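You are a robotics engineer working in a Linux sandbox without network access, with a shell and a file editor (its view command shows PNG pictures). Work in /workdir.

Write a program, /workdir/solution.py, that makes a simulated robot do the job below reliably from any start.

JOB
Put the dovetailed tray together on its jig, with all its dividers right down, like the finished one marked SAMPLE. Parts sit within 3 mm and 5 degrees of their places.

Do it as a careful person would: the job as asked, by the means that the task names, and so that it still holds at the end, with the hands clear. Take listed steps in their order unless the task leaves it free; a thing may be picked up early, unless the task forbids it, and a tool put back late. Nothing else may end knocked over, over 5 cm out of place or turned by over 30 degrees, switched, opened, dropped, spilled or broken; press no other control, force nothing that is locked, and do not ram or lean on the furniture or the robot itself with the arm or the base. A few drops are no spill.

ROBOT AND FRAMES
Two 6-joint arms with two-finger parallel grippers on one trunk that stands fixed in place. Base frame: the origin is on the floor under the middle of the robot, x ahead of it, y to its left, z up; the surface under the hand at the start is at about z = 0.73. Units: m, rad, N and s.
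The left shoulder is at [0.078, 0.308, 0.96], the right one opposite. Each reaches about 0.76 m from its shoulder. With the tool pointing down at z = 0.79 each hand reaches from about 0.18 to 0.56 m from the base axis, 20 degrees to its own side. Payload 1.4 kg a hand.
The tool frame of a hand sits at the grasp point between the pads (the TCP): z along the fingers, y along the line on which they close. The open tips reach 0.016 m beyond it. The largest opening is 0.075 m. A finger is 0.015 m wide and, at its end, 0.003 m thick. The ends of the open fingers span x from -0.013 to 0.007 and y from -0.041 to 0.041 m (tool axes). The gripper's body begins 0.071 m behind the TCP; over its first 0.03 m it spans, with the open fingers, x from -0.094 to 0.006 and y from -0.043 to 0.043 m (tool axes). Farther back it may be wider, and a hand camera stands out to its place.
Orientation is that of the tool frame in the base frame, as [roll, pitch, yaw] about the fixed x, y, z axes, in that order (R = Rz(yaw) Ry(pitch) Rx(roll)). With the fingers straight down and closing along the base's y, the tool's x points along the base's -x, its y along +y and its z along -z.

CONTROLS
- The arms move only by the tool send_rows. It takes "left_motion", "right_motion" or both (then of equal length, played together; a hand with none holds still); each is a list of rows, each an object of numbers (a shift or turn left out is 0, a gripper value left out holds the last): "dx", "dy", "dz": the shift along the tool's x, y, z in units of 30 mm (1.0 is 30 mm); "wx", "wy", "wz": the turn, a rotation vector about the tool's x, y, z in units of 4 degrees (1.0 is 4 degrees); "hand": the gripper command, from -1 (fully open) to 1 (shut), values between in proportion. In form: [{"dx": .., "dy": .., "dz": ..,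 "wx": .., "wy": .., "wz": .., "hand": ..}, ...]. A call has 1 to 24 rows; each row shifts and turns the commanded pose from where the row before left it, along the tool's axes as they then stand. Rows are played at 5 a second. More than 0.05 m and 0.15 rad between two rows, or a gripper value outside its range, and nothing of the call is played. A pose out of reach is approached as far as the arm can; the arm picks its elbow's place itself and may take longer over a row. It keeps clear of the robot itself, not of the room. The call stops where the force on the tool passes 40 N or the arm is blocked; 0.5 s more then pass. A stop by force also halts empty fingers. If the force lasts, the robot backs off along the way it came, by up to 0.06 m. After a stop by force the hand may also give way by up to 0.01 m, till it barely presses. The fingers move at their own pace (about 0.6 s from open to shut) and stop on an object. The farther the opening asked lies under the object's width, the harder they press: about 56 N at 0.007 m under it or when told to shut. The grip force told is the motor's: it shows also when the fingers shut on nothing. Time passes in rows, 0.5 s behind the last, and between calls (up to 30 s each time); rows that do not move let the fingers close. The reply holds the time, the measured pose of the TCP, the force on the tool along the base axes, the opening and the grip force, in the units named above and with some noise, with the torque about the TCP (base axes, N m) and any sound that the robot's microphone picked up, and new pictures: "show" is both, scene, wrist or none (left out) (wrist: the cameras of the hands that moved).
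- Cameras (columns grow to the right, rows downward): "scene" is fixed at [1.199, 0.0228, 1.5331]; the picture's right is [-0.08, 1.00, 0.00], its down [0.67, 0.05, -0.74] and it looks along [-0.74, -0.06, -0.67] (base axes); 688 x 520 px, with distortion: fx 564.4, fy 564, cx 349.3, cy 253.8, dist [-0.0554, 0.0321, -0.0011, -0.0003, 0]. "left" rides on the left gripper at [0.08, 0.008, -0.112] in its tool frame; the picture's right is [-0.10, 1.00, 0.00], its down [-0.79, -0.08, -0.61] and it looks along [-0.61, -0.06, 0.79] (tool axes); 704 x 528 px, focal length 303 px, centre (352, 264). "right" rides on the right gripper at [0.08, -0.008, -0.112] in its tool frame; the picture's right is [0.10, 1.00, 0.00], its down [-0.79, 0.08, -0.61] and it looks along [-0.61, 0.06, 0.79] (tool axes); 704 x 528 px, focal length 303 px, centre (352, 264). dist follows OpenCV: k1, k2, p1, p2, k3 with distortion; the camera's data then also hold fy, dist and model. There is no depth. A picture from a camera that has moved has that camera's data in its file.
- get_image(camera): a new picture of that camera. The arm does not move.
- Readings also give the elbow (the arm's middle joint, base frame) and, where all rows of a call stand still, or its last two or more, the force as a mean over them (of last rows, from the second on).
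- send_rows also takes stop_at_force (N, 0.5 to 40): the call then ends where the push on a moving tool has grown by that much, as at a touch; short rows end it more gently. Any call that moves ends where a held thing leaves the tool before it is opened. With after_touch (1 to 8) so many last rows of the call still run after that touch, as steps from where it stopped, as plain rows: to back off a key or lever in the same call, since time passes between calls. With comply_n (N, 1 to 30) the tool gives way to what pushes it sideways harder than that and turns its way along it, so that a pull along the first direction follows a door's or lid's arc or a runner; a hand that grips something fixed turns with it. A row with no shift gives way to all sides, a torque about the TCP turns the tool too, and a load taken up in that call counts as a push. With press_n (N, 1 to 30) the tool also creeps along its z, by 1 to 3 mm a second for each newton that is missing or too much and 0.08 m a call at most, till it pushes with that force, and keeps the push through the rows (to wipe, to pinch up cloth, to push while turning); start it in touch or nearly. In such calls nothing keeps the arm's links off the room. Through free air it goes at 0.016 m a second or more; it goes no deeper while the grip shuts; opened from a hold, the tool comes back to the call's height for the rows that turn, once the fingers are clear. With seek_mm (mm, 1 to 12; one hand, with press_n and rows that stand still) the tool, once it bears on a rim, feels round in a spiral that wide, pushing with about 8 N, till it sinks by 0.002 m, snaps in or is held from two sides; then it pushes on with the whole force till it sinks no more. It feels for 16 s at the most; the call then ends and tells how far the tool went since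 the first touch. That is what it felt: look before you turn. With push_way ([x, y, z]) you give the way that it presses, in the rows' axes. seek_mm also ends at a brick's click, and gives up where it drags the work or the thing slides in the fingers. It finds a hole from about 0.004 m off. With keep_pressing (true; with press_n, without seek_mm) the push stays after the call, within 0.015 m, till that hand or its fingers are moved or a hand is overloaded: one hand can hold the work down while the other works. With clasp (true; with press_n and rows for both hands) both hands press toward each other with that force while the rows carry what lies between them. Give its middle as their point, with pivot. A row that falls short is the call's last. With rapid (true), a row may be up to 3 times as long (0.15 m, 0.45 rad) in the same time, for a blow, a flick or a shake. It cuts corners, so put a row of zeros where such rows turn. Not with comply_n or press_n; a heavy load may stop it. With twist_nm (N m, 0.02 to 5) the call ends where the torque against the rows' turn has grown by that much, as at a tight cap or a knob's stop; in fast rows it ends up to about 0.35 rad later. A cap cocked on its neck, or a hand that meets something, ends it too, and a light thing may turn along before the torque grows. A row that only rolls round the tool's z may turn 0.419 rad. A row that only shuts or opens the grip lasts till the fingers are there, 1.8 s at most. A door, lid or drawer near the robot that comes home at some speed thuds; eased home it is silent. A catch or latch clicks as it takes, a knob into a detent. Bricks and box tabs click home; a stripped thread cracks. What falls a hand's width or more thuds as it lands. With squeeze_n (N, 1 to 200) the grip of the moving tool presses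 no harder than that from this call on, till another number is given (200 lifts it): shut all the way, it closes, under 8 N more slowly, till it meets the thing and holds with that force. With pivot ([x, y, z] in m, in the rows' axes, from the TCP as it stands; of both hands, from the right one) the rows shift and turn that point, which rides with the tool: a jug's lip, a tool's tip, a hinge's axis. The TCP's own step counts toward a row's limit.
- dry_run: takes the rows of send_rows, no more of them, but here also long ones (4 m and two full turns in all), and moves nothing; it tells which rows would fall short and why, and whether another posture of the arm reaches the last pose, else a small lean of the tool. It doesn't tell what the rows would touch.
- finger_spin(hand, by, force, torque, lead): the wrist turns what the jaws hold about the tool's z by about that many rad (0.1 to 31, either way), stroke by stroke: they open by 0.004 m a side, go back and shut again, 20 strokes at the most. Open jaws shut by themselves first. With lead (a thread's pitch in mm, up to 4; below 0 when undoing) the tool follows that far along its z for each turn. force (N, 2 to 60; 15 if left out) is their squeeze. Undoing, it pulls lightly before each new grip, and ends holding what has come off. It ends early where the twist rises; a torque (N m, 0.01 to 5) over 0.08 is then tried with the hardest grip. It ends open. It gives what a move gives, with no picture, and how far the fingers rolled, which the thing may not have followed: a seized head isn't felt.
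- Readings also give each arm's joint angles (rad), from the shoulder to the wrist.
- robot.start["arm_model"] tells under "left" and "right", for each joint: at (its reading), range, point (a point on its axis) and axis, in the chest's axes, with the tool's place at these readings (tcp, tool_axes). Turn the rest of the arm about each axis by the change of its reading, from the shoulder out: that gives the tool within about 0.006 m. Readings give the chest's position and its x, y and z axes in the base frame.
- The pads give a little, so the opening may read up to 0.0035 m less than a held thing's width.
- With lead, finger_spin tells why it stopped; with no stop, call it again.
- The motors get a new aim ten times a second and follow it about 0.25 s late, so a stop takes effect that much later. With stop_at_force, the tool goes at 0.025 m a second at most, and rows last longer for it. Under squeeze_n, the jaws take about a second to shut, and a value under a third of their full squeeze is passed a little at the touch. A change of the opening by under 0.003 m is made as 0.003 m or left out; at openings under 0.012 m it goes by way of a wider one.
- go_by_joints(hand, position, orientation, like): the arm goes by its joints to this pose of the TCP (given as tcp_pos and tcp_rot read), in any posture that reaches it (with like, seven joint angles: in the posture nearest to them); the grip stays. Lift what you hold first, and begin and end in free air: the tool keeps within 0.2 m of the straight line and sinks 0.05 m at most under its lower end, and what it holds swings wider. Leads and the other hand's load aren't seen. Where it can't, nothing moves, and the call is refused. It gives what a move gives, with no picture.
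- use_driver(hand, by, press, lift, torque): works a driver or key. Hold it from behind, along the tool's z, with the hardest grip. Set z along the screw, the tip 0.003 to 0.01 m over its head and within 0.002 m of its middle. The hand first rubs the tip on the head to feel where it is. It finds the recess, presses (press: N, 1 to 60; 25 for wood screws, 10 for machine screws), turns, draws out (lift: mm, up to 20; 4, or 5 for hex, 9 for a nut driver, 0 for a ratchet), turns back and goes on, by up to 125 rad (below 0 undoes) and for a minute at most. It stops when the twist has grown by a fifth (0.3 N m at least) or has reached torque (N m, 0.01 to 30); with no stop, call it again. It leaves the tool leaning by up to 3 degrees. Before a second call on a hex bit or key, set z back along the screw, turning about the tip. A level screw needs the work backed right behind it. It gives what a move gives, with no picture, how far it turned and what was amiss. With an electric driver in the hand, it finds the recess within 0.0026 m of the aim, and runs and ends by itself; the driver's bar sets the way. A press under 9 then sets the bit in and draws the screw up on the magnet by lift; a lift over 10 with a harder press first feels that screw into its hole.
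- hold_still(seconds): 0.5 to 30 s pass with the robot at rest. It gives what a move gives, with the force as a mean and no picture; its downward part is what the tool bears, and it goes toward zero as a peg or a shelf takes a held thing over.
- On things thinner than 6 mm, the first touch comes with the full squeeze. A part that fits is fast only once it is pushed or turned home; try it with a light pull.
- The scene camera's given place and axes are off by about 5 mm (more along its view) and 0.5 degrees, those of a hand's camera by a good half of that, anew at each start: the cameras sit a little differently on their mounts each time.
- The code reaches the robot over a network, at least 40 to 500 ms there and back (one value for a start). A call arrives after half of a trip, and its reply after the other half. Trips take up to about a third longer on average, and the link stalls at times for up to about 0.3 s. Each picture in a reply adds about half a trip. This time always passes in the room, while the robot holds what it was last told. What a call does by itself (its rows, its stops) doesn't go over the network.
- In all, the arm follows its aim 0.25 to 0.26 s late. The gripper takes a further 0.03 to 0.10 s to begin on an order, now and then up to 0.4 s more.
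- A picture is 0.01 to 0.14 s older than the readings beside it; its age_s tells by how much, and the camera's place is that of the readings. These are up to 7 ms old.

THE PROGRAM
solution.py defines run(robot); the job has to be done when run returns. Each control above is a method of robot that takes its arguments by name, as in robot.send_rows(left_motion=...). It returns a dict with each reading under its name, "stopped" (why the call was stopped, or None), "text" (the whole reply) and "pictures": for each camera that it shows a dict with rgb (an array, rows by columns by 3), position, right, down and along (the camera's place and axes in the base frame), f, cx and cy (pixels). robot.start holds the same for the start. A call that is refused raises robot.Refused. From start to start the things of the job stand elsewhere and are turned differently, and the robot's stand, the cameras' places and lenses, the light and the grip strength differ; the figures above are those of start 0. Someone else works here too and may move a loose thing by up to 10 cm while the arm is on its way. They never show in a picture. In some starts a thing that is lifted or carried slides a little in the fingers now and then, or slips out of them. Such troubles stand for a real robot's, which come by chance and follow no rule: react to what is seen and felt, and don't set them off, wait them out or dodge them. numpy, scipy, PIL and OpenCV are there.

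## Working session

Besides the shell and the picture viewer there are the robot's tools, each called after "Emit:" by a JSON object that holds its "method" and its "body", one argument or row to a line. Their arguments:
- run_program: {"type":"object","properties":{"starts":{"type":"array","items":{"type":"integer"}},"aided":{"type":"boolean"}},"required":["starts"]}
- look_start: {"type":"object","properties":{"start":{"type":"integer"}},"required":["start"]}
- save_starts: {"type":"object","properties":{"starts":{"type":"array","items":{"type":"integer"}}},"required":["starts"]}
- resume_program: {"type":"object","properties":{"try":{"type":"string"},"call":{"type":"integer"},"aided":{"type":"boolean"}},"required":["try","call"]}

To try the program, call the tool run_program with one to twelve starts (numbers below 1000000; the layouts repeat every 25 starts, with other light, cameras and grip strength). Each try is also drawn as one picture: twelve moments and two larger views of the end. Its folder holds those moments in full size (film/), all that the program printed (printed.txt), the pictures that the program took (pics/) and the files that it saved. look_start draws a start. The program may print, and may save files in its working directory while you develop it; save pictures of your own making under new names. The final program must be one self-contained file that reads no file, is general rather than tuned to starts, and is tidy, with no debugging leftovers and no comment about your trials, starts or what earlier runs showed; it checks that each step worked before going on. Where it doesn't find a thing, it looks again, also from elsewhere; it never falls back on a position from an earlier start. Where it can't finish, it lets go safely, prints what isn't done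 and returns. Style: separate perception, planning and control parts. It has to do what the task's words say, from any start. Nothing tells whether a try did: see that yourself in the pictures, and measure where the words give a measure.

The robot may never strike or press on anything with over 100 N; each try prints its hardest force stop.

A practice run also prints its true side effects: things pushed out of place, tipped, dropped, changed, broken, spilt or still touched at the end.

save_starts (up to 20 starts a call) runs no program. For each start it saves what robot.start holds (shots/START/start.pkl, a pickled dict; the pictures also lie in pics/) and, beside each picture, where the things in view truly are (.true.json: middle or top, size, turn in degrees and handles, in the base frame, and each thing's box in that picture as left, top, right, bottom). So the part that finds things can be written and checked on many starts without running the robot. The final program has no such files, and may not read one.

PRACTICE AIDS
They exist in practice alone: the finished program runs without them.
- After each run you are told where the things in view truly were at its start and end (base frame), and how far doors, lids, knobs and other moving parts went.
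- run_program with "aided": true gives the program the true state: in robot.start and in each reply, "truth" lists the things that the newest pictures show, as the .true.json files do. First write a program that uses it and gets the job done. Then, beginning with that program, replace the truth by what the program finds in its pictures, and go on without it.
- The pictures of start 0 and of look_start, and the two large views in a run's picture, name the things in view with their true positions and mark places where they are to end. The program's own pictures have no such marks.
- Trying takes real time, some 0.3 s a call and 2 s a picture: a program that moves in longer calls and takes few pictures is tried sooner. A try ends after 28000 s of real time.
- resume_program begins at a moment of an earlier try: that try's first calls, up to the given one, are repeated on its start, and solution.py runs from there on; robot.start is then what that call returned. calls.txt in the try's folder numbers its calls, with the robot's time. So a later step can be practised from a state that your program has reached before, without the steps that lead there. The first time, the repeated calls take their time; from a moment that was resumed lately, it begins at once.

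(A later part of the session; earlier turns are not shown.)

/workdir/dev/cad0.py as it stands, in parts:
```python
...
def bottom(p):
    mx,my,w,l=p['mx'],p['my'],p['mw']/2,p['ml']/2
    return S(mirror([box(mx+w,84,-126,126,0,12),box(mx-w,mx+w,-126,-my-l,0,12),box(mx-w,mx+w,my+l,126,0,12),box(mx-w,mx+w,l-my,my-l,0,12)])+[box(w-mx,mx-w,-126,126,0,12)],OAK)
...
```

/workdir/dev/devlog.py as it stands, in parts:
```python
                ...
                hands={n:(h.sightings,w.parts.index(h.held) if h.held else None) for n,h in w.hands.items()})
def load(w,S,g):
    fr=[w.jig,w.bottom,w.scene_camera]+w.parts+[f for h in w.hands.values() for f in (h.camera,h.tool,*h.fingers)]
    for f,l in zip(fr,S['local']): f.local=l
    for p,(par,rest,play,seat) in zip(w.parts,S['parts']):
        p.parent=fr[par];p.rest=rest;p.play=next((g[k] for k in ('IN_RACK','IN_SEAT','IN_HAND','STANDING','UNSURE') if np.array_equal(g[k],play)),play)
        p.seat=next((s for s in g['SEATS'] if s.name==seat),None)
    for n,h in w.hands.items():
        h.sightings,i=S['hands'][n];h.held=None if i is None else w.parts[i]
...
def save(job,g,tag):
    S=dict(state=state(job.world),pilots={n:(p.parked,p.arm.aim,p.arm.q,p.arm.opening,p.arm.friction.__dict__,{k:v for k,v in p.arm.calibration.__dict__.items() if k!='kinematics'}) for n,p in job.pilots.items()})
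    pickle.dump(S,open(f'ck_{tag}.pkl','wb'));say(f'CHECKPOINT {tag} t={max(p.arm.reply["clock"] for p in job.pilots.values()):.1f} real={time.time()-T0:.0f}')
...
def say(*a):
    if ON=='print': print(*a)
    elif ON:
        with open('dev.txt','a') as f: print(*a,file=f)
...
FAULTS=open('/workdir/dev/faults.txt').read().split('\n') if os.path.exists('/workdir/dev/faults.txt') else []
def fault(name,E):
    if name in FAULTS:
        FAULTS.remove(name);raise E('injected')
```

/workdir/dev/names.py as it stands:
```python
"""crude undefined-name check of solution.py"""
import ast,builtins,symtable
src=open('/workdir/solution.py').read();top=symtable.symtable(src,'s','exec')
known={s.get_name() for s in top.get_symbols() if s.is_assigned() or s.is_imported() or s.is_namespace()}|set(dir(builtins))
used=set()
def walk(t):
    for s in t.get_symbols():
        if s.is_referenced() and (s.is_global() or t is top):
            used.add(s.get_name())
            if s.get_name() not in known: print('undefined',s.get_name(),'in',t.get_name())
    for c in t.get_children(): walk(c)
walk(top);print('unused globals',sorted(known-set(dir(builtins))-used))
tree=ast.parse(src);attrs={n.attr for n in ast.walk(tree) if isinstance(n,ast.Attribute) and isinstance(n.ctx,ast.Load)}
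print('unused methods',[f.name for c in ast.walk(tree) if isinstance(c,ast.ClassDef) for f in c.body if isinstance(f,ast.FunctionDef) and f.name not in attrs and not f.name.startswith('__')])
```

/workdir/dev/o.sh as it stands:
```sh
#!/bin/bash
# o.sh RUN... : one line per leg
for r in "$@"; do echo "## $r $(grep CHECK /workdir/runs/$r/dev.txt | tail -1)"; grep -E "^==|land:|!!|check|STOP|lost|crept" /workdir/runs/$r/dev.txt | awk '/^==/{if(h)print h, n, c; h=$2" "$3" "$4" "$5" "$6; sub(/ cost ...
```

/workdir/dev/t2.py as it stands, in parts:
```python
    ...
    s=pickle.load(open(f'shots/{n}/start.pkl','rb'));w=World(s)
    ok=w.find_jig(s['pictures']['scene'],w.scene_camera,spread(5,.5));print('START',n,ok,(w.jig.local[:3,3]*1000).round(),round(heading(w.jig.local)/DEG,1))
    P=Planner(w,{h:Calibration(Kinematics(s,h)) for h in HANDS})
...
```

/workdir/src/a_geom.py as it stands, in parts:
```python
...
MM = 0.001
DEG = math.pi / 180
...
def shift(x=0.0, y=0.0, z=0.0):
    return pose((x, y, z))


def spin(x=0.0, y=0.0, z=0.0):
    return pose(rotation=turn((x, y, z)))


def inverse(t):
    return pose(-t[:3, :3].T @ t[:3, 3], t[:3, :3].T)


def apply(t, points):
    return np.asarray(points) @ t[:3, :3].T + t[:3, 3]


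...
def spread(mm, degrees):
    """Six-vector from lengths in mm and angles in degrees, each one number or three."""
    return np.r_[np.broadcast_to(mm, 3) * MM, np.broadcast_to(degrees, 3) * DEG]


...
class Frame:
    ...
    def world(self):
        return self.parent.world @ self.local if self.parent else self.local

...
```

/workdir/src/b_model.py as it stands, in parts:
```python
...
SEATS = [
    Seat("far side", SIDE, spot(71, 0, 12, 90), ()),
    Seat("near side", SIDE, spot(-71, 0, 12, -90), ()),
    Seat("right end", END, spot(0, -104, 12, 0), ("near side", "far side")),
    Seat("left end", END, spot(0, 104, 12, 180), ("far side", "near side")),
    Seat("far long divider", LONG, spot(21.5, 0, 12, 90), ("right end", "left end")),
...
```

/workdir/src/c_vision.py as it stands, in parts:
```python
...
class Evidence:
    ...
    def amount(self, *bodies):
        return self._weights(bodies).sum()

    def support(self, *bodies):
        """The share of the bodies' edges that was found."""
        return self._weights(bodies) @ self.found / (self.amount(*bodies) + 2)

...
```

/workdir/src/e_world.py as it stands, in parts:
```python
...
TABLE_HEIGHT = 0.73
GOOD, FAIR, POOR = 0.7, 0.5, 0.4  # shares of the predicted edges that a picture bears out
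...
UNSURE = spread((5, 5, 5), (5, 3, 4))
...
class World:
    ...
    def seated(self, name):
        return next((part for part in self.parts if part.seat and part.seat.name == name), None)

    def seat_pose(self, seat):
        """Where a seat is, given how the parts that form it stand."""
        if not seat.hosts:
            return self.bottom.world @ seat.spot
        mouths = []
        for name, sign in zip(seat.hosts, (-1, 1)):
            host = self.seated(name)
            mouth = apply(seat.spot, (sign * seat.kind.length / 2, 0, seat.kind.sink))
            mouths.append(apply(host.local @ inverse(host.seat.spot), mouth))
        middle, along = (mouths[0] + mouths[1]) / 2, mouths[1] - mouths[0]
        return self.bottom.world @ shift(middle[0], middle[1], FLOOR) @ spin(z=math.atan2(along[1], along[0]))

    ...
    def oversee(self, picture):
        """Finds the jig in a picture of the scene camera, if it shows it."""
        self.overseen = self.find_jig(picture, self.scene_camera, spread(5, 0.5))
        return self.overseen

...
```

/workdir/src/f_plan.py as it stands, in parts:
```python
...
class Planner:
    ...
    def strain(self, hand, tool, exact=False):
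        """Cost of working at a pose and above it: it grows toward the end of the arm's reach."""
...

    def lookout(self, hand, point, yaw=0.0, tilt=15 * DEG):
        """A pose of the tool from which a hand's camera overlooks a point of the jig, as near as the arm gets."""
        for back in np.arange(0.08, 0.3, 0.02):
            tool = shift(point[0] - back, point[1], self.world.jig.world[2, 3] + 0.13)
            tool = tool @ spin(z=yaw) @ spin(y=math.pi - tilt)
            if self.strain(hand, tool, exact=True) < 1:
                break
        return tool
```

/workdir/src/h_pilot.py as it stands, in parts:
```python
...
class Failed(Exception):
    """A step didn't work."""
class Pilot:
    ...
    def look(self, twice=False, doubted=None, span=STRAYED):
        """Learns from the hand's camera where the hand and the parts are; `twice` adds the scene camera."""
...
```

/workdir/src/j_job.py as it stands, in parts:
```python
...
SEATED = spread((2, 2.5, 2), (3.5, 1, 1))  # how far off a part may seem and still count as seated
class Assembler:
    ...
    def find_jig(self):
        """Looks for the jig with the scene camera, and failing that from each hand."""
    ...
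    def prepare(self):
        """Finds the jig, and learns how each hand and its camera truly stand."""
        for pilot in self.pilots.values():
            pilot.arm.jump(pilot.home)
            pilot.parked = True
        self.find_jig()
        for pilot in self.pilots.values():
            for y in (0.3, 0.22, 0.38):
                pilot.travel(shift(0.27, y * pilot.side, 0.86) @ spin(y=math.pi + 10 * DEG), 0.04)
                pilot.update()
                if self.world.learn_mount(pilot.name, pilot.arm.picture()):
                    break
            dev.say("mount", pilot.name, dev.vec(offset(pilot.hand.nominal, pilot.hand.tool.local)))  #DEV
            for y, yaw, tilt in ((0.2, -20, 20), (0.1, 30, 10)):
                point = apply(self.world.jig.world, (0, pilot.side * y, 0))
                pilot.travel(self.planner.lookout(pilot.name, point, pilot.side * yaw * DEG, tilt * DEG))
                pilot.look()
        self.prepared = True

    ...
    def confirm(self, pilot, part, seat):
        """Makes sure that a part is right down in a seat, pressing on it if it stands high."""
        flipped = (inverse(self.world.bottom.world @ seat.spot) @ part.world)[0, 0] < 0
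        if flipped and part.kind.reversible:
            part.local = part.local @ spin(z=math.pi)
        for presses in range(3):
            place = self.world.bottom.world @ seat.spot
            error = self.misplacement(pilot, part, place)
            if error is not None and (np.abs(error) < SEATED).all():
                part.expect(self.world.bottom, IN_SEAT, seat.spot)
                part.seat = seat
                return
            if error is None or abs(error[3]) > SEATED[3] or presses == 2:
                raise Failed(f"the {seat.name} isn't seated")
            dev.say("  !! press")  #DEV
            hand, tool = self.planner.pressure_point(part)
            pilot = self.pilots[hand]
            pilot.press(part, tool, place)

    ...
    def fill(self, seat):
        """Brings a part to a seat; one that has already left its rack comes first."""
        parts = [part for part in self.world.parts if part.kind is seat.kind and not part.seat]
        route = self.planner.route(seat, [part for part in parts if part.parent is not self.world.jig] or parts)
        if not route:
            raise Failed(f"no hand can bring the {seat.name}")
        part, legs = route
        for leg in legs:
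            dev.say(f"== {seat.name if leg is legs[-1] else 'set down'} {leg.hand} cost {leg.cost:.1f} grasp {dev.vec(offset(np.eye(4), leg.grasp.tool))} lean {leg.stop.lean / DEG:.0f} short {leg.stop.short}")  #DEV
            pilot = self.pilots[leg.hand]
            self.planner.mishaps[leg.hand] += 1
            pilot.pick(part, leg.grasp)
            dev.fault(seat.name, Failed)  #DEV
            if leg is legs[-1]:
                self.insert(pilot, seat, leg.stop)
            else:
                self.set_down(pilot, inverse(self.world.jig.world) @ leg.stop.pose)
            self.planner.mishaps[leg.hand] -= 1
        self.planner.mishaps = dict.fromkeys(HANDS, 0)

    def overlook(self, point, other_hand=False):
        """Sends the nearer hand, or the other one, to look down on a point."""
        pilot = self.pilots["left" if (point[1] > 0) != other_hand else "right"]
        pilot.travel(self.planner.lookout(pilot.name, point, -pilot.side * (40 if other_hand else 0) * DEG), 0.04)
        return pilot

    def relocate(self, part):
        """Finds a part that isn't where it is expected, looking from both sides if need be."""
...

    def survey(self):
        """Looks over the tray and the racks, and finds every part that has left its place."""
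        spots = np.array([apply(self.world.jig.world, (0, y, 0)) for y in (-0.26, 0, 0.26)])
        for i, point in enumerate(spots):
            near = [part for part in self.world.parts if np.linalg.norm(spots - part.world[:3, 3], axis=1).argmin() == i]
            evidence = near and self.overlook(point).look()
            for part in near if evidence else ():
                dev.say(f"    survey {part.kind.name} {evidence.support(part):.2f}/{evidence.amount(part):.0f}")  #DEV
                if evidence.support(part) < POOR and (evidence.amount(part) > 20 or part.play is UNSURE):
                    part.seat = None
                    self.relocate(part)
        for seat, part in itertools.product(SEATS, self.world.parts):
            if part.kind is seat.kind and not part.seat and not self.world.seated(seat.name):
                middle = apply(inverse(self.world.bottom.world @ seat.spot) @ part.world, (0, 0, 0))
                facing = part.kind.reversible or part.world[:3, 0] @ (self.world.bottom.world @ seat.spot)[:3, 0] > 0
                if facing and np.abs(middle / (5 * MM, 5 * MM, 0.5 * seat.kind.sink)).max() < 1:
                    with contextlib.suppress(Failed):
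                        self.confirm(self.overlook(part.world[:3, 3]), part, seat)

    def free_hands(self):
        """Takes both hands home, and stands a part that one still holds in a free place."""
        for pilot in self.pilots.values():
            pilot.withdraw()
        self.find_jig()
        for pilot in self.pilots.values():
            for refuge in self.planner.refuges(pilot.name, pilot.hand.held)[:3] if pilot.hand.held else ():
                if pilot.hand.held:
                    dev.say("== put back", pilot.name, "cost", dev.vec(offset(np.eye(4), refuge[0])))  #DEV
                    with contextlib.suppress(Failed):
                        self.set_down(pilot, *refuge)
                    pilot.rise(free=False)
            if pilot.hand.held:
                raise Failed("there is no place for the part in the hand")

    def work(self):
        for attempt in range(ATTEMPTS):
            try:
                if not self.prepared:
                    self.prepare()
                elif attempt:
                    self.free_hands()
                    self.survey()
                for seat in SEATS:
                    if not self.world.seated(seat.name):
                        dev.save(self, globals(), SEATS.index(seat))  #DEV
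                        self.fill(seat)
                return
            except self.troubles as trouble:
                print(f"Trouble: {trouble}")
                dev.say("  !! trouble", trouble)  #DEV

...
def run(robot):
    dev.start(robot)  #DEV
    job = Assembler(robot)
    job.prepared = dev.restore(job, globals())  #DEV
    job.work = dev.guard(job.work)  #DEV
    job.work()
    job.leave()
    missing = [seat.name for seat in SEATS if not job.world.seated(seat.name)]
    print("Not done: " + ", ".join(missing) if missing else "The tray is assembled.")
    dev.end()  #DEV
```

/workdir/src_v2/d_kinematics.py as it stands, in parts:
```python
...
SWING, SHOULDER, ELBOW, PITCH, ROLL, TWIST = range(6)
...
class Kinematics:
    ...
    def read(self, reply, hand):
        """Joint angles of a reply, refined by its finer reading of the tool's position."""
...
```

```bash
cd /workdir && python - <<'E'
def sub(f,a,b):
    t=open(f).read();assert t.count(a)==1,(f,a,t.count(a));open(f,'w').write(t.replace(a,b))
f='src/j_job.py'
sub(f,"shift(0.27, y * pilot.side, 0.86)","shift(0.27, y * pilot.side, 0.84)")
sub(f,'''            if error is not None and (np.abs(error) < SEATED).all():
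''','''            if dev.once("press " + seat.name): error = np.eye(6)[2] * 0.01  #DEV
            if error is not None and (np.abs(error) < SEATED).all():
''')
sub(f,'''            dev.fault(seat.name, Failed)  #DEV
''','''            if dev.once("fail " + seat.name): raise Failed("injected")  #DEV
''')
t=open(f).read();i=t.index('    def survey');j=t.index('    def free_hands')
open(f,'w').write(t[:i]+'''    def survey(self):
        """Looks over the tray and the racks, and finds every part that has left its place."""
        points = apply(self.world.jig.world, [(0, y, 0) for y in (-0.26, 0, 0.26)])
        loose = [part for part in self.world.parts if not self.world.pinned(part)]
        nearest = [np.linalg.norm(points - part.world[:3, 3], axis=1).argmin() for part in loose]
        for i in sorted(set(nearest)):
            evidence = self.overlook(points[i]).look()
            for part in itertools.compress(loose, np.equal(nearest, i)) if evidence else ():
                dev.say(f"    survey {part.kind.name} {evidence.support(part):.2f}/{evidence.amount(part):.0f}")  #DEV
                if evidence.support(part) < POOR and (evidence.amount(part) > 20 or part.play is UNSURE):
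                    part.seat = None
                    self.relocate(part)
        for seat, part in itertools.product(self.world.vacant(), loose):
            if not part.seat and self.world.stands_in(part, seat):
                with contextlib.suppress(Failed):
                    self.confirm(self.overlook(part.world[:3, 3]), part, seat)

'''+t[j:])
sub(f,'''                for seat in SEATS:
                    if not self.world.seated(seat.name):
                        dev.save(self, globals(), SEATS.index(seat))  #DEV
                        self.fill(seat)
                return
''','''                for seat in self.world.vacant():
                    dev.save(self, globals(), SEATS.index(seat))  #DEV
                    self.fill(seat)
                self.survey()
                if not self.world.vacant():
                    return
''')
sub(f,"missing = [seat.name for seat in SEATS if not job.world.seated(seat.name)]","missing = [seat.name for seat in job.world.vacant()]")
sub(f,'''        flipped = (inverse(self.world.bottom.world @ seat.spot) @ part.world)[0, 0] < 0
        if flipped and part.kind.reversible:
''','''        if part.kind.reversible and self.world.in_seat_frame(part, seat)[0, 0] < 0:
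''')
f='src/e_world.py'
sub(f,'''    def seat_pose(self, seat):''','''    def vacant(self):
        return [seat for seat in SEATS if not self.seated(seat.name)]

    def pinned(self, part):
        """Whether parts of a later kind already hold a part in its seat."""
        later = SEATS[[seat.kind for seat in SEATS].index(part.kind):]
        return bool(part.seat) and any(self.seated(seat.name) for seat in later if seat.kind is not part.kind)

    def in_seat_frame(self, part, seat):
        return inverse(self.bottom.world @ seat.spot) @ part.world

    def stands_in(self, part, seat):
        """Whether a part of the right kind is at least half way down in a seat, the right way round."""
        place = self.in_seat_frame(part, seat)
        near = (np.abs(place[:3, 3]) < (5 * MM, 5 * MM, seat.kind.sink / 2)).all()
        return part.kind is seat.kind and near and (place[0, 0] > 0 or part.kind.reversible)

    def seat_pose(self, seat):''')
t=open('dev/devlog.py').read();i=t.index('def fault')
open('dev/devlog.py','w').write(t[:i]+'''def once(name):
    if name in FAULTS:
        FAULTS.remove(name);return True
''')
sub('dev/devlog.py',"def load(w,S,g):\n","def load(w,S,g):\n    w.overseen=True\n")
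sub('dev/t2.py',"ok=w.find_jig(s['pictures']['scene'],w.scene_camera,spread(5,.5))","ok=w.oversee(s['pictures']['scene'])")
sub('dev/t2.py',"    for seat in SEATS:\n","    print([(h,(P.lookout(h,apply(w.jig.world,(0,y*sg,0)),sg*yaw*DEG,tilt*DEG)[0,3]-w.jig.world[0,3]).round(2)) for h,sg in (('left',1),('right',-1)) for y,yaw,tilt in ((.2,-20,20),(.1,30,10),(.26,0,15),(0,0,15),(-.1,-40,15))])\n    for seat in SEATS:\n")
E
printf 'fail near side\nfail left end\nfail far long divider\nfail short divider 2\npress far side\npress right end\npress near long divider\npress short divider 3\n' > dev/faults.txt
python build.py && python dev/names.py && python dev/t2.py 0 14 5 | sed 's/np.float64//g'
```

```text
1909 lines
unused globals ['SHORT', 'run']
unused methods []
START 0 True [522. -93. 750.] -0.1
[('left', (-0.08)), ('left', (-0.12)), ('left', (-0.08)), ('left', (-0.2)), ('left', (-0.28)), ('right', (-0.08)), ('right', (-0.08)), ('right', (-0.08)), ('right', (-0.08)), ('right', (-0.08))]
far side           y=290 left A u=0 tilt=21 d=13 yaw=35 lean=0 sh=0 c=0.1 | right A u=-36 tilt=35 d=13 yaw=90 lean=-6 sh=0 c=2.5 2.4s
near side          y=340 left A u=0 tilt=28 d=13 yaw=-90 lean=3 sh=0 c=0.5 0.3s
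right end          y=-316 right B u=-0 tilt=14 d=13 yaw=120 lean=0 sh=0 c=0.5 | right A u=0 tilt=14 d=13 yaw=-0 lean=0 sh=0 c=0.0 3.3s
left end           y=-361 right B u=-0 tilt=28 d=13 yaw=180 lean=0 sh=0 c=0.3 0.2s
far long divider   y=200 right A u=-76 tilt=35 d=13 yaw=90 lean=0 sh=16 c=2.9 0.3s
near long divider  y=244 left A u=-44 tilt=35 d=9 yaw=-90 lean=0 sh=0 c=1.5 0.2s
short divider 1    y=-168 right A u=0 tilt=21 d=13 yaw=-0 lean=0 sh=8 c=0.5 1.4s
short divider 2    y=-204 right A u=0 tilt=21 d=13 yaw=-0 lean=0 sh=8 c=0.5 1.1s
short divider 3    y=-240 right A u=0 tilt=14 d=13 yaw=-0 lean=0 sh=8 c=0.4 0.8s
short divider 4    y=-276 right A u=0 tilt=14 d=13 yaw=-0 lean=0 sh=8 c=0.4 0.4s
START 14 True [534. 105. 750.] -0.0
[('left', (-0.08)), ('left', (-0.08)), ('left', (-0.08)), ('left', (-0.08)), ('left', (-0.08)), ('right', (-0.08)), ('right', (-0.16)), ('right', (-0.08)), ('right', (-0.22)), ('right', (-0.28))]
far side           y=290 left A u=0 tilt=21 d=13 yaw=45 lean=0 sh=0 c=0.1 | left A u=0 tilt=-7 d=13 yaw=90 lean=-12 sh=4 c=4.9 2.0s
near side          y=340 left A u=0 tilt=21 d=13 yaw=-90 lean=0 sh=0 c=0.1 0.3s
right end          y=-316 right B u=-0 tilt=14 d=13 yaw=-90 lean=0 sh=0 c=0.5 | left A u=0 tilt=28 d=13 yaw=-0 lean=0 sh=0 c=0.3 3.3s
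left end           y=-361 right B u=-0 tilt=14 d=13 yaw=-120 lean=0 sh=0 c=0.5 | left B u=-0 tilt=14 d=13 yaw=180 lean=0 sh=0 c=0.0 2.5s
far long divider   y=200 left A u=0 tilt=35 d=13 yaw=-90 lean=0 sh=0 c=0.7 0.5s
near long divider  y=244 left A u=0 tilt=14 d=13 yaw=-90 lean=0 sh=0 c=0.0 0.3s
short divider 1    y=-168 left A u=-44 tilt=35 d=9 yaw=-0 lean=0 sh=16 c=2.5 0.7s
short divider 2    y=-204 left A u=-44 tilt=35 d=9 yaw=-0 lean=0 sh=16 c=3.2 0.5s
short divider 3    y=-240 right A u=-44 tilt=35 d=9 yaw=-0 lean=0 sh=16 c=2.6 0.4s
short divider 4    y=-276 right A u=0 tilt=35 d=9 yaw=-0 lean=0 sh=8 c=1.5 0.3s
START 5 True [494.  60. 750.] 0.0
[('left', (-0.08)), ('left', (-0.08)), ('left', (-0.08)), ('left', (-0.08)), ('left', (-0.08)), ('right', (-0.08)), ('right', (-0.08)), ('right', (-0.08)), ('right', (-0.12)), ('right', (-0.28))]
far side           y=290 left A u=0 tilt=14 d=13 yaw=45 lean=0 sh=0 c=0.0 | left A u=0 tilt=-14 d=13 yaw=90 lean=-3 sh=0 c=2.2 2.5s
near side          y=340 left A u=0 tilt=14 d=13 yaw=-90 lean=0 sh=0 c=0.0 0.3s
right end          y=-316 right B u=-36 tilt=28 d=13 yaw=-90 lean=0 sh=0 c=0.5 | left A u=0 tilt=28 d=13 yaw=0 lean=0 sh=0 c=0.3 3.8s
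left end           y=-361 right B u=-0 tilt=28 d=13 yaw=-120 lean=0 sh=0 c=0.2 | left B u=-0 tilt=14 d=13 yaw=-180 lean=0 sh=0 c=0.0 2.6s
far long divider   y=200 left A u=0 tilt=21 d=13 yaw=-90 lean=0 sh=0 c=0.1 0.5s
near long divider  y=244 left A u=0 tilt=14 d=13 yaw=-90 lean=0 sh=0 c=0.0 0.3s
short divider 1    y=-168 left A u=-44 tilt=35 d=9 yaw=0 lean=0 sh=16 c=2.5 1.1s
short divider 2    y=-204 right A u=0 tilt=35 d=9 yaw=0 lean=0 sh=8 c=1.4 0.9s
short divider 3    y=-240 right A u=0 tilt=28 d=13 yaw=0 lean=0 sh=8 c=0.8 0.7s
short divider 4    y=-276 right A u=0 tilt=21 d=13 yaw=0 lean=0 sh=8 c=0.5 0.3s
```

```bash
cd /workdir && python - <<'E'
def sub(f,a,b):
    t=open(f).read();assert t.count(a)==1,(f,a,t.count(a));open(f,'w').write(t.replace(a,b))
f='src/f_plan.py'
t=open(f).read();i=t.index('    def lookout')
open(f,'w').write(t[:i]+'''    def lookout(self, hand, point, yaw=0.0, tilt=15 * DEG):
        """A pose of the tool, as near as the arm gets, from which a hand's camera overlooks a point."""
        x, y, _ = point - self.calibrations[hand].kinematics.points[SWING]
        facing = shift(*point[:2], TABLE_HEIGHT + 0.15) @ spin(z=math.atan2(y, x))
        for back in np.arange(0.0, 0.3, 0.02):
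            tool = facing @ shift(x=-0.08 - back) @ spin(z=yaw) @ spin(y=math.pi - tilt - 1.5 * back)
            if self.strain(hand, tool, exact=True) < 1:
                break
        return tool
''')
f='src/j_job.py'
sub(f,"self.planner.lookout(pilot.name, point, -pilot.side * (40 if other_hand else 0) * DEG), 0.04)","self.planner.lookout(pilot.name, point), 0.04)")
sub(f,"((0.2, -20, 20), (0.1, 30, 10))","((0.2, -10, 20), (0.1, 50, 10))")
t=open('dev/t2.py').read();i=t.index('    print([(h');j=t.index('    for seat in')
open('dev/t2.py','w').write(t[:i]+"    print([(h[0],round(float(np.linalg.norm((P.lookout(h,apply(w.jig.world,(0,y*sg,0)),sg*yaw*DEG,tilt*DEG)[:3,3]-apply(w.jig.world,(0,y*sg,0)))[:2])),2)) for h,sg in (('left',1),('right',-1)) for y,yaw,tilt in ((.2,-10,20),(.1,50,10),(.26,0,15),(0,0,15),(-.1,0,15),(-.26,0,15))])\n"+t[j:])
E
python build.py && python dev/names.py && python dev/t2.py 0 14 5 | grep -A1 START
```

```text
1910 lines
unused globals ['SHORT', 'run']
unused methods []
START 0 True [522. -93. 750.] -0.1
[('l', 0.08), ('l', 0.1), ('l', 0.08), ('l', 0.12), ('l', 0.16), ('l', 0.26), ('r', 0.08), ('r', 0.08), ('r', 0.08), ('r', 0.08), ('r', 0.08), ('r', 0.16)]
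--
START 14 True [534. 105. 750.] -0.0
[('l', 0.08), ('l', 0.08), ('l', 0.08), ('l', 0.08), ('l', 0.08), ('l', 0.16), ('r', 0.08), ('r', 0.1), ('r', 0.08), ('r', 0.12), ('r', 0.18), ('r', 0.26)]
--
START 5 True [494.  60. 750.] 0.0
[('l', 0.08), ('l', 0.08), ('l', 0.08), ('l', 0.08), ('l', 0.08), ('l', 0.16), ('r', 0.08), ('r', 0.08), ('r', 0.08), ('r', 0.08), ('r', 0.14), ('r', 0.22)]
```

Emit:
{"method": "run_program", "body": {
  "starts": [126,121],
  "aided": true
}}

```text
start 126: the program ran to its end; ended at 1941 s after 1157 calls; force stops 0; side effects: none; picture: runs/016_start126/film.png
truly, at the start (base frame, m): tray side middle [0.56, 0.245, 0.78], turned 0.0 degrees; tray side middle [0.56, 0.195, 0.78], turned 0.0 degrees; tray end middle [0.53, -0.411, 0.784], turned -90.0 degrees; tray end middle [0.53, -0.456, 0.784], turned -90.0 degrees; long divider middle [0.56, 0.149, 0.78], turned 0.0 degrees; long divider middle [0.56, 0.105, 0.78], turned 0.0 degrees; short divider middle [0.53, -0.263, 0.78], turned 0.0 degrees; short divider middle [0.53, -0.299, 0.78], turned 0.0 degrees; short divider middle [0.53, -0.335, 0.78], turned 0.0 degrees; short divider middle [0.53, -0.371, 0.78], turned 0.0 degrees
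truly, at the end (base frame, m): tray side middle [0.458, -0.095, 0.782], turned -90.0 degrees; tray side middle [0.601, -0.096, 0.782], turned 90.0 degrees; tray end middle [0.529, -0.199, 0.786], turned 90.0 degrees; tray end middle [0.529, 0.009, 0.786], turned -90.0 degrees; long divider middle [0.508, -0.095, 0.782], turned -90.0 degrees; long divider middle [0.551, -0.095, 0.782], turned 90.0 degrees; short divider middle [0.53, -0.036, 0.782], turned 0.0 degrees; short divider middle [0.529, -0.075, 0.782], turned 0.0 degrees; short divider middle [0.53, -0.115, 0.782], turned 0.0 degrees; short divider middle [0.529, -0.155, 0.782], turned 0.0 degrees; tray bottom middle [0.53, -0.095, 0.756], turned -90.0 degrees; dovetail jig board middle [0.56, -0.095, 0.752], turned -90.0 degrees
Trouble: the hand doesn't get to the part
Trouble: injected
Trouble: injected
Trouble: injected
Trouble: injected
The tray is assembled.

start 121: the program ran to its end; ended at 1579 s after 1174 calls; force stops 0; side effects: none; picture: runs/016_start121/film.png
truly, at the start (base frame, m): tray side middle [0.56, 0.395, 0.78], turned 0.0 degrees; tray side middle [0.56, 0.345, 0.78], turned 0.0 degrees; tray end middle [0.53, -0.261, 0.784], turned -90.0 degrees; tray end middle [0.53, -0.306, 0.784], turned -90.0 degrees; long divider middle [0.56, 0.299, 0.78], turned 0.0 degrees; long divider middle [0.56, 0.255, 0.78], turned 0.0 degrees; short divider middle [0.53, -0.113, 0.78], turned 0.0 degrees; short divider middle [0.53, -0.149, 0.78], turned 0.0 degrees; short divider middle [0.53, -0.185, 0.78], turned 0.0 degrees; short divider middle [0.53, -0.221, 0.78], turned 0.0 degrees
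truly, at the end (base frame, m): tray side middle [0.643, 0.054, 0.762], turned 93.0 degrees; tray side middle [0.476, 0.097, 0.775], turned -86.0 degrees; tray end middle [0.527, -0.04, 0.769], turned -80.0 degrees; tray end middle [0.281, 0.429, 0.754], turned -86.0 degrees; long divider middle [0.368, 0.053, 0.75], turned -60.0 degrees; long divider middle [0.56, 0.255, 0.78], turned 0.0 degrees; short divider middle [0.53, -0.113, 0.78], turned 0.0 degrees; short divider middle [0.53, -0.149, 0.78], turned 0.0 degrees; short divider middle [0.53, -0.185, 0.78], turned 0.0 degrees; short divider middle [0.53, -0.221, 0.78], turned 0.0 degrees
Trouble: stopped in row 7 (left hand): the held thing left the tool; the commanded pose is now the measured one
Trouble: the hand doesn't get to the part
Trouble: injected
Trouble: stopped in row 10 (right hand): the held thing left the tool; the commanded pose is now the measured one
Trouble: injected
Trouble: injected
Trouble: the hand's camera has lost the jig
Trouble: it doesn't go in
Not done: left end, far long divider, near long divider, short divider 1, short divider 2, short divider 3, short divider 4
```

View /workdir/runs/016_start121/film.png

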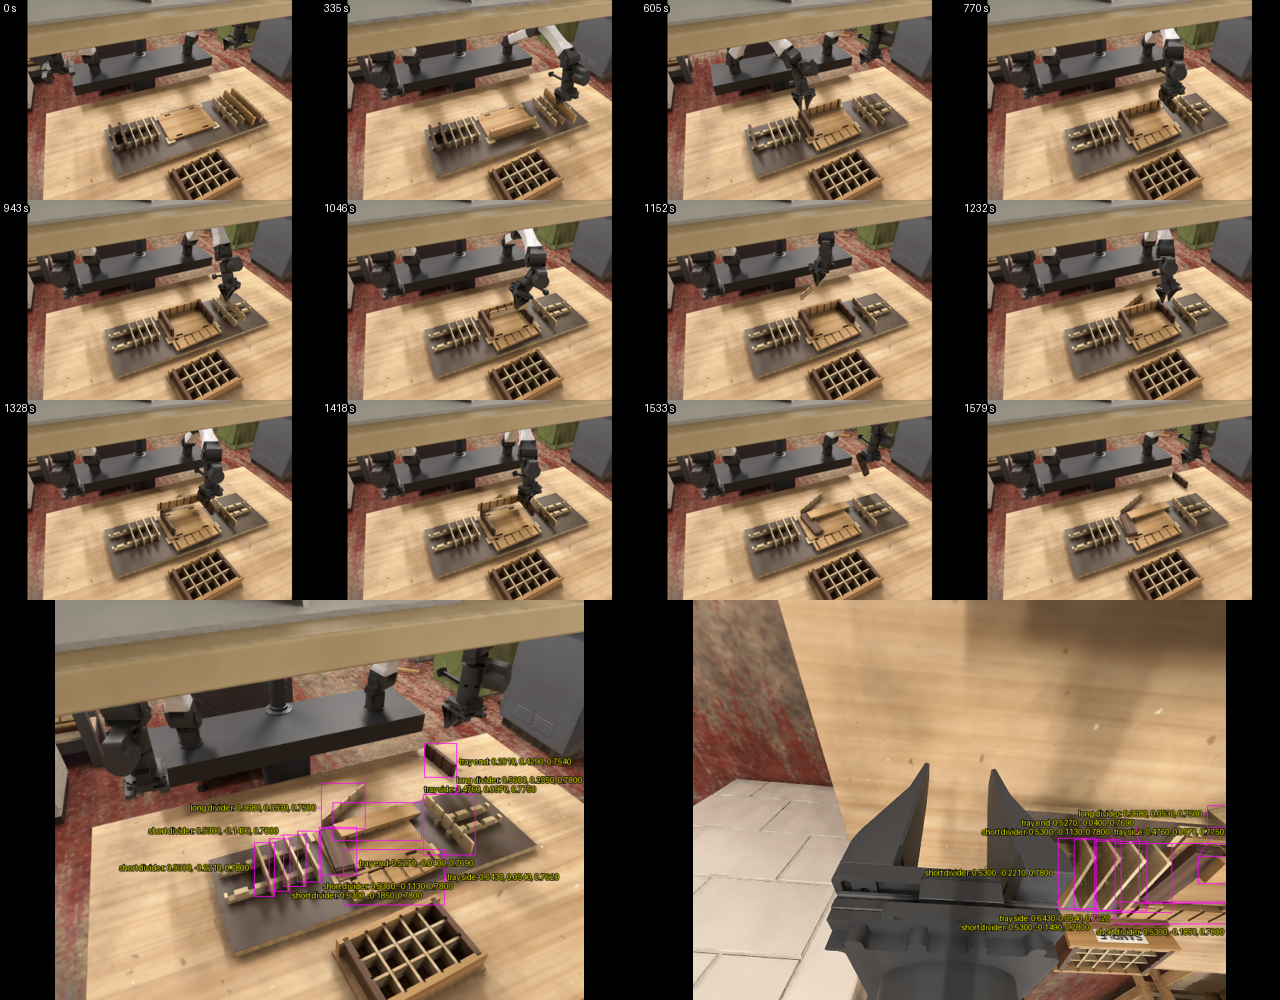

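```bash
cd /workdir && grep -nE "^==|!!|check|STOP|survey|seek|lost|find jig|gripped|CHECKP" runs/016_start121/dev.txt | cut -c1-170 | head -120; bash dev/o.sh 016_start126
```

```text
2:  find jig 0.81 [0.5369 0.0554 0.7504] -0.0048
19:CHECKPOINT 0 t=27.1 real=33
20:== set down left cost 0.0 grasp [-2.9 0.0 34.3 0.0 166.0 0.0] lean 0 short 0.0
33:  gripped 13.4 50.5
34:STOPPED 0 11 stopped in row 7 (left hand): the held thing left the tool; the commanded pose is now the measured one
35:  !! trouble stopped in row 7 (left hand): the held thing left the tool; the commanded pose is now the measured one
38:  find jig 0.74 [0.5366 0.0562 0.7501] -0.0039
41:    survey end 0.83/57
42:    survey end 0.89/98
43:    survey short divider 0.93/62
44:    survey short divider 0.91/62
45:    survey short divider 0.94/64
46:    survey short divider 0.87/47
50:    survey side 0.35/85
54:    seek 151.2/0.91 [-5.0 53.3 -53.5 2.6 0.6 0.0]
56:    survey side 0.95/103
57:    survey long divider 0.84/57
58:    survey long divider 0.79/70
59:CHECKPOINT 0 t=72.8 real=100
60:== set down left cost 1.1 grasp [-2.8 0.0 33.9 0.0 159.0 0.0] lean 0 short 0.0
67:  gripped 13.4 51.3
88:  check [-0.0 0.4 -0.1 0.1 -0.1 -0.1]
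89:== far side left cost 8.5 grasp [-3.0 0.0 35.4 -0.0 -173.0 -0.0] lean -15 short 0.0045000000000000005
96:  gripped 13.4 51.1
127:  !! moved [-0.4 0.7 4.8 -14.5 -0.2 0.1]
129:  check [-0.3 9.3 3.4 -14.8 0.0 0.0]
137:  !! moved [-0.8 -0.4 1.5 1.5 -0.3 0.1]
139:  check [-0.5 -0.4 0.1 -0.2 0.1 -0.1]
143:  check [0.1 -0.3 0.0 0.2 0.0 -0.0]
144:  !! press
175:  !! trouble the hand doesn't get to the part
178:  find jig 0.70 [0.5363 0.0567 0.75  ] -0.0037
181:    survey end 0.79/59
182:    survey end 0.85/74
183:    survey short divider 0.92/65
184:    survey short divider 0.91/63
185:    survey short divider 0.94/66
186:    survey short divider 0.92/48
190:    survey side 0.77/138
193:    survey side 0.05/100
197:    seek 136.8/0.94 [3.5 -49.6 1.3 -0.4 -0.2 -0.1]
199:    survey long divider 0.84/50
200:    survey long divider 0.77/65
204:  check [0.2 -0.1 0.0 -0.0 0.0 0.0]
205:CHECKPOINT 1 t=226.5 real=351
206:== near side left cost 2.0 grasp [-2.9 0.0 34.3 0.0 166.0 0.0] lean 0 short 0.0
213:  gripped 13.4 51.0
217:  !! trouble injected
220:  find jig 0.77 [0.5362 0.0567 0.75  ] -0.0035
221:== put back left cost [30.0 290.0 10.0 0.0 0.0 0.0]
234:  !! landing again
256:  !! landing again
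273:  !! landing again
300:  !! landing again
334:  !! landing again
371:  !! landing again
411:  check [0.7 -0.2 0.0 0.2 0.0 -0.2]
416:    survey end 0.81/59
417:    survey end 0.89/97
418:    survey short divider 0.90/64
419:    survey short divider 0.92/65
420:    survey short divider 0.93/66
421:    survey short divider 0.87/48
425:    survey side 0.76/141
428:    survey side 0.92/128
429:    survey long divider 0.86/55
430:    survey long divider 0.81/67
431:CHECKPOINT 1 t=380.5 real=746
432:== near side left cost 3.0 grasp [-2.9 0.0 34.3 0.0 166.0 0.0] lean 0 short 0.0
439:  gripped 13.4 50.9
462:  !! moved [-0.3 -0.3 0.0 0.2 0.0 -0.1]
464:  check [-0.4 -0.9 -0.7 0.8 -0.0 -0.1]
465:CHECKPOINT 2 t=413.5 real=811
466:== set down right cost 0.7 grasp [3.0 -0.0 34.6 -179.7 0.0 11.0] lean 0 short 0.0
474:  gripped 13.2 51.1
495:  check [-0.0 -0.3 -0.1 -0.1 -0.0 0.2]
496:== right end right cost 0.3 grasp [-38.9 0.0 34.3 0.0 166.0 0.0] lean 0 short 0.0
503:  gripped 13.2 50.5
508:STOPPED 0 22 stopped in row 10 (right hand): the held thing left the tool; the commanded pose is now the measured one
509:  !! trouble stopped in row 10 (right hand): the held thing left the tool; the commanded pose is now the measured one
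512:  find jig 0.73 [0.5366 0.057  0.75  ] -0.0032
515:    survey end 0.91/95
516:    survey short divider 0.90/63
517:    survey short divider 0.93/67
518:    survey short divider 0.93/66
519:    survey short divider 0.94/48
523:    survey side 0.82/129
524:    survey side 0.66/183
525:    survey end 0.13/171
529:    seek 86.5/0.94 [-78.4 6.9 -118.1 0.6 -3.6 18.4]
533:    survey long divider 0.85/49
534:    survey long divider 0.79/65
535:CHECKPOINT 2 t=520.7 real=967
536:== right end right cost 2.0 grasp [-38.8 0.0 37.9 0.0 159.0 0.0] lean 0 short 0.0
544:  gripped 13.2 51.2
581:  !! landing again
585:  !! moved [-11.6 -0.2 -5.7 0.0 14.6 -0.2]
588:  !! landing again
594:  !! landing again
611:  !! landing again
632:  check [0.0 -0.5 -0.0 0.4 0.0 -0.1]
633:  !! press
650:  check [-0.0 -0.5 -0.0 0.3 0.0 -0.1]
651:CHECKPOINT 3 t=618.5 real=1238
652:== set down right cost 0.5 grasp [2.9 -0.0 34.3 -178.7 0.0 21.9] lean 0 short 0.0
659:  gripped 13.2 51.2
663:  !! trouble injected
666:  find jig 0.72 [0.5365 0.0567 0.75  ] -0.0034
667:== put back right cost [0.0 -316.0 10.0 0.0 0.0 180.0]
687:  !! landing again
709:  !! landing again
732:  check [-0.1 -0.1 -0.1 -0.2 0.0 -0.1]
736:    survey end 0.89/57
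737:    survey short divider 0.89/65
738:    survey short divider 0.92/64
739:    survey short divider 0.93/67
740:    survey short divider 0.89/52
744:    survey end 0.71/39
747:    survey long divider 0.81/52
748:    survey long divider 0.82/67
## 016_start126 CHECKPOINT 9 t=1870.4 real=4105
down left 2 ;far side right 6 cM | !! press | !! trouble the hand doesn't get to the part;near side left 0 | !! trouble injected;put back left 51 AAAA;near side left 6 cM;down right 2 ;right end right 8 | !! press;left end right 0 | !! trouble injected;put back right 22 AAAA;left end right 15 ;far long right 0 M | !! trouble injected;put back right 45 AccAAMAcAAAA;put back right 3 ;far long right 10 ;near long left 6 c | !! press;short 1 right 7 ;short 2 right 0 | !! trouble injected;put back right 34 AAAAAAAA;put back right 35 AAcAAAAAA;put back right 3 ;short 2 right 6 ;short 3 right 4 | !! press;short 4 right 5 c
```

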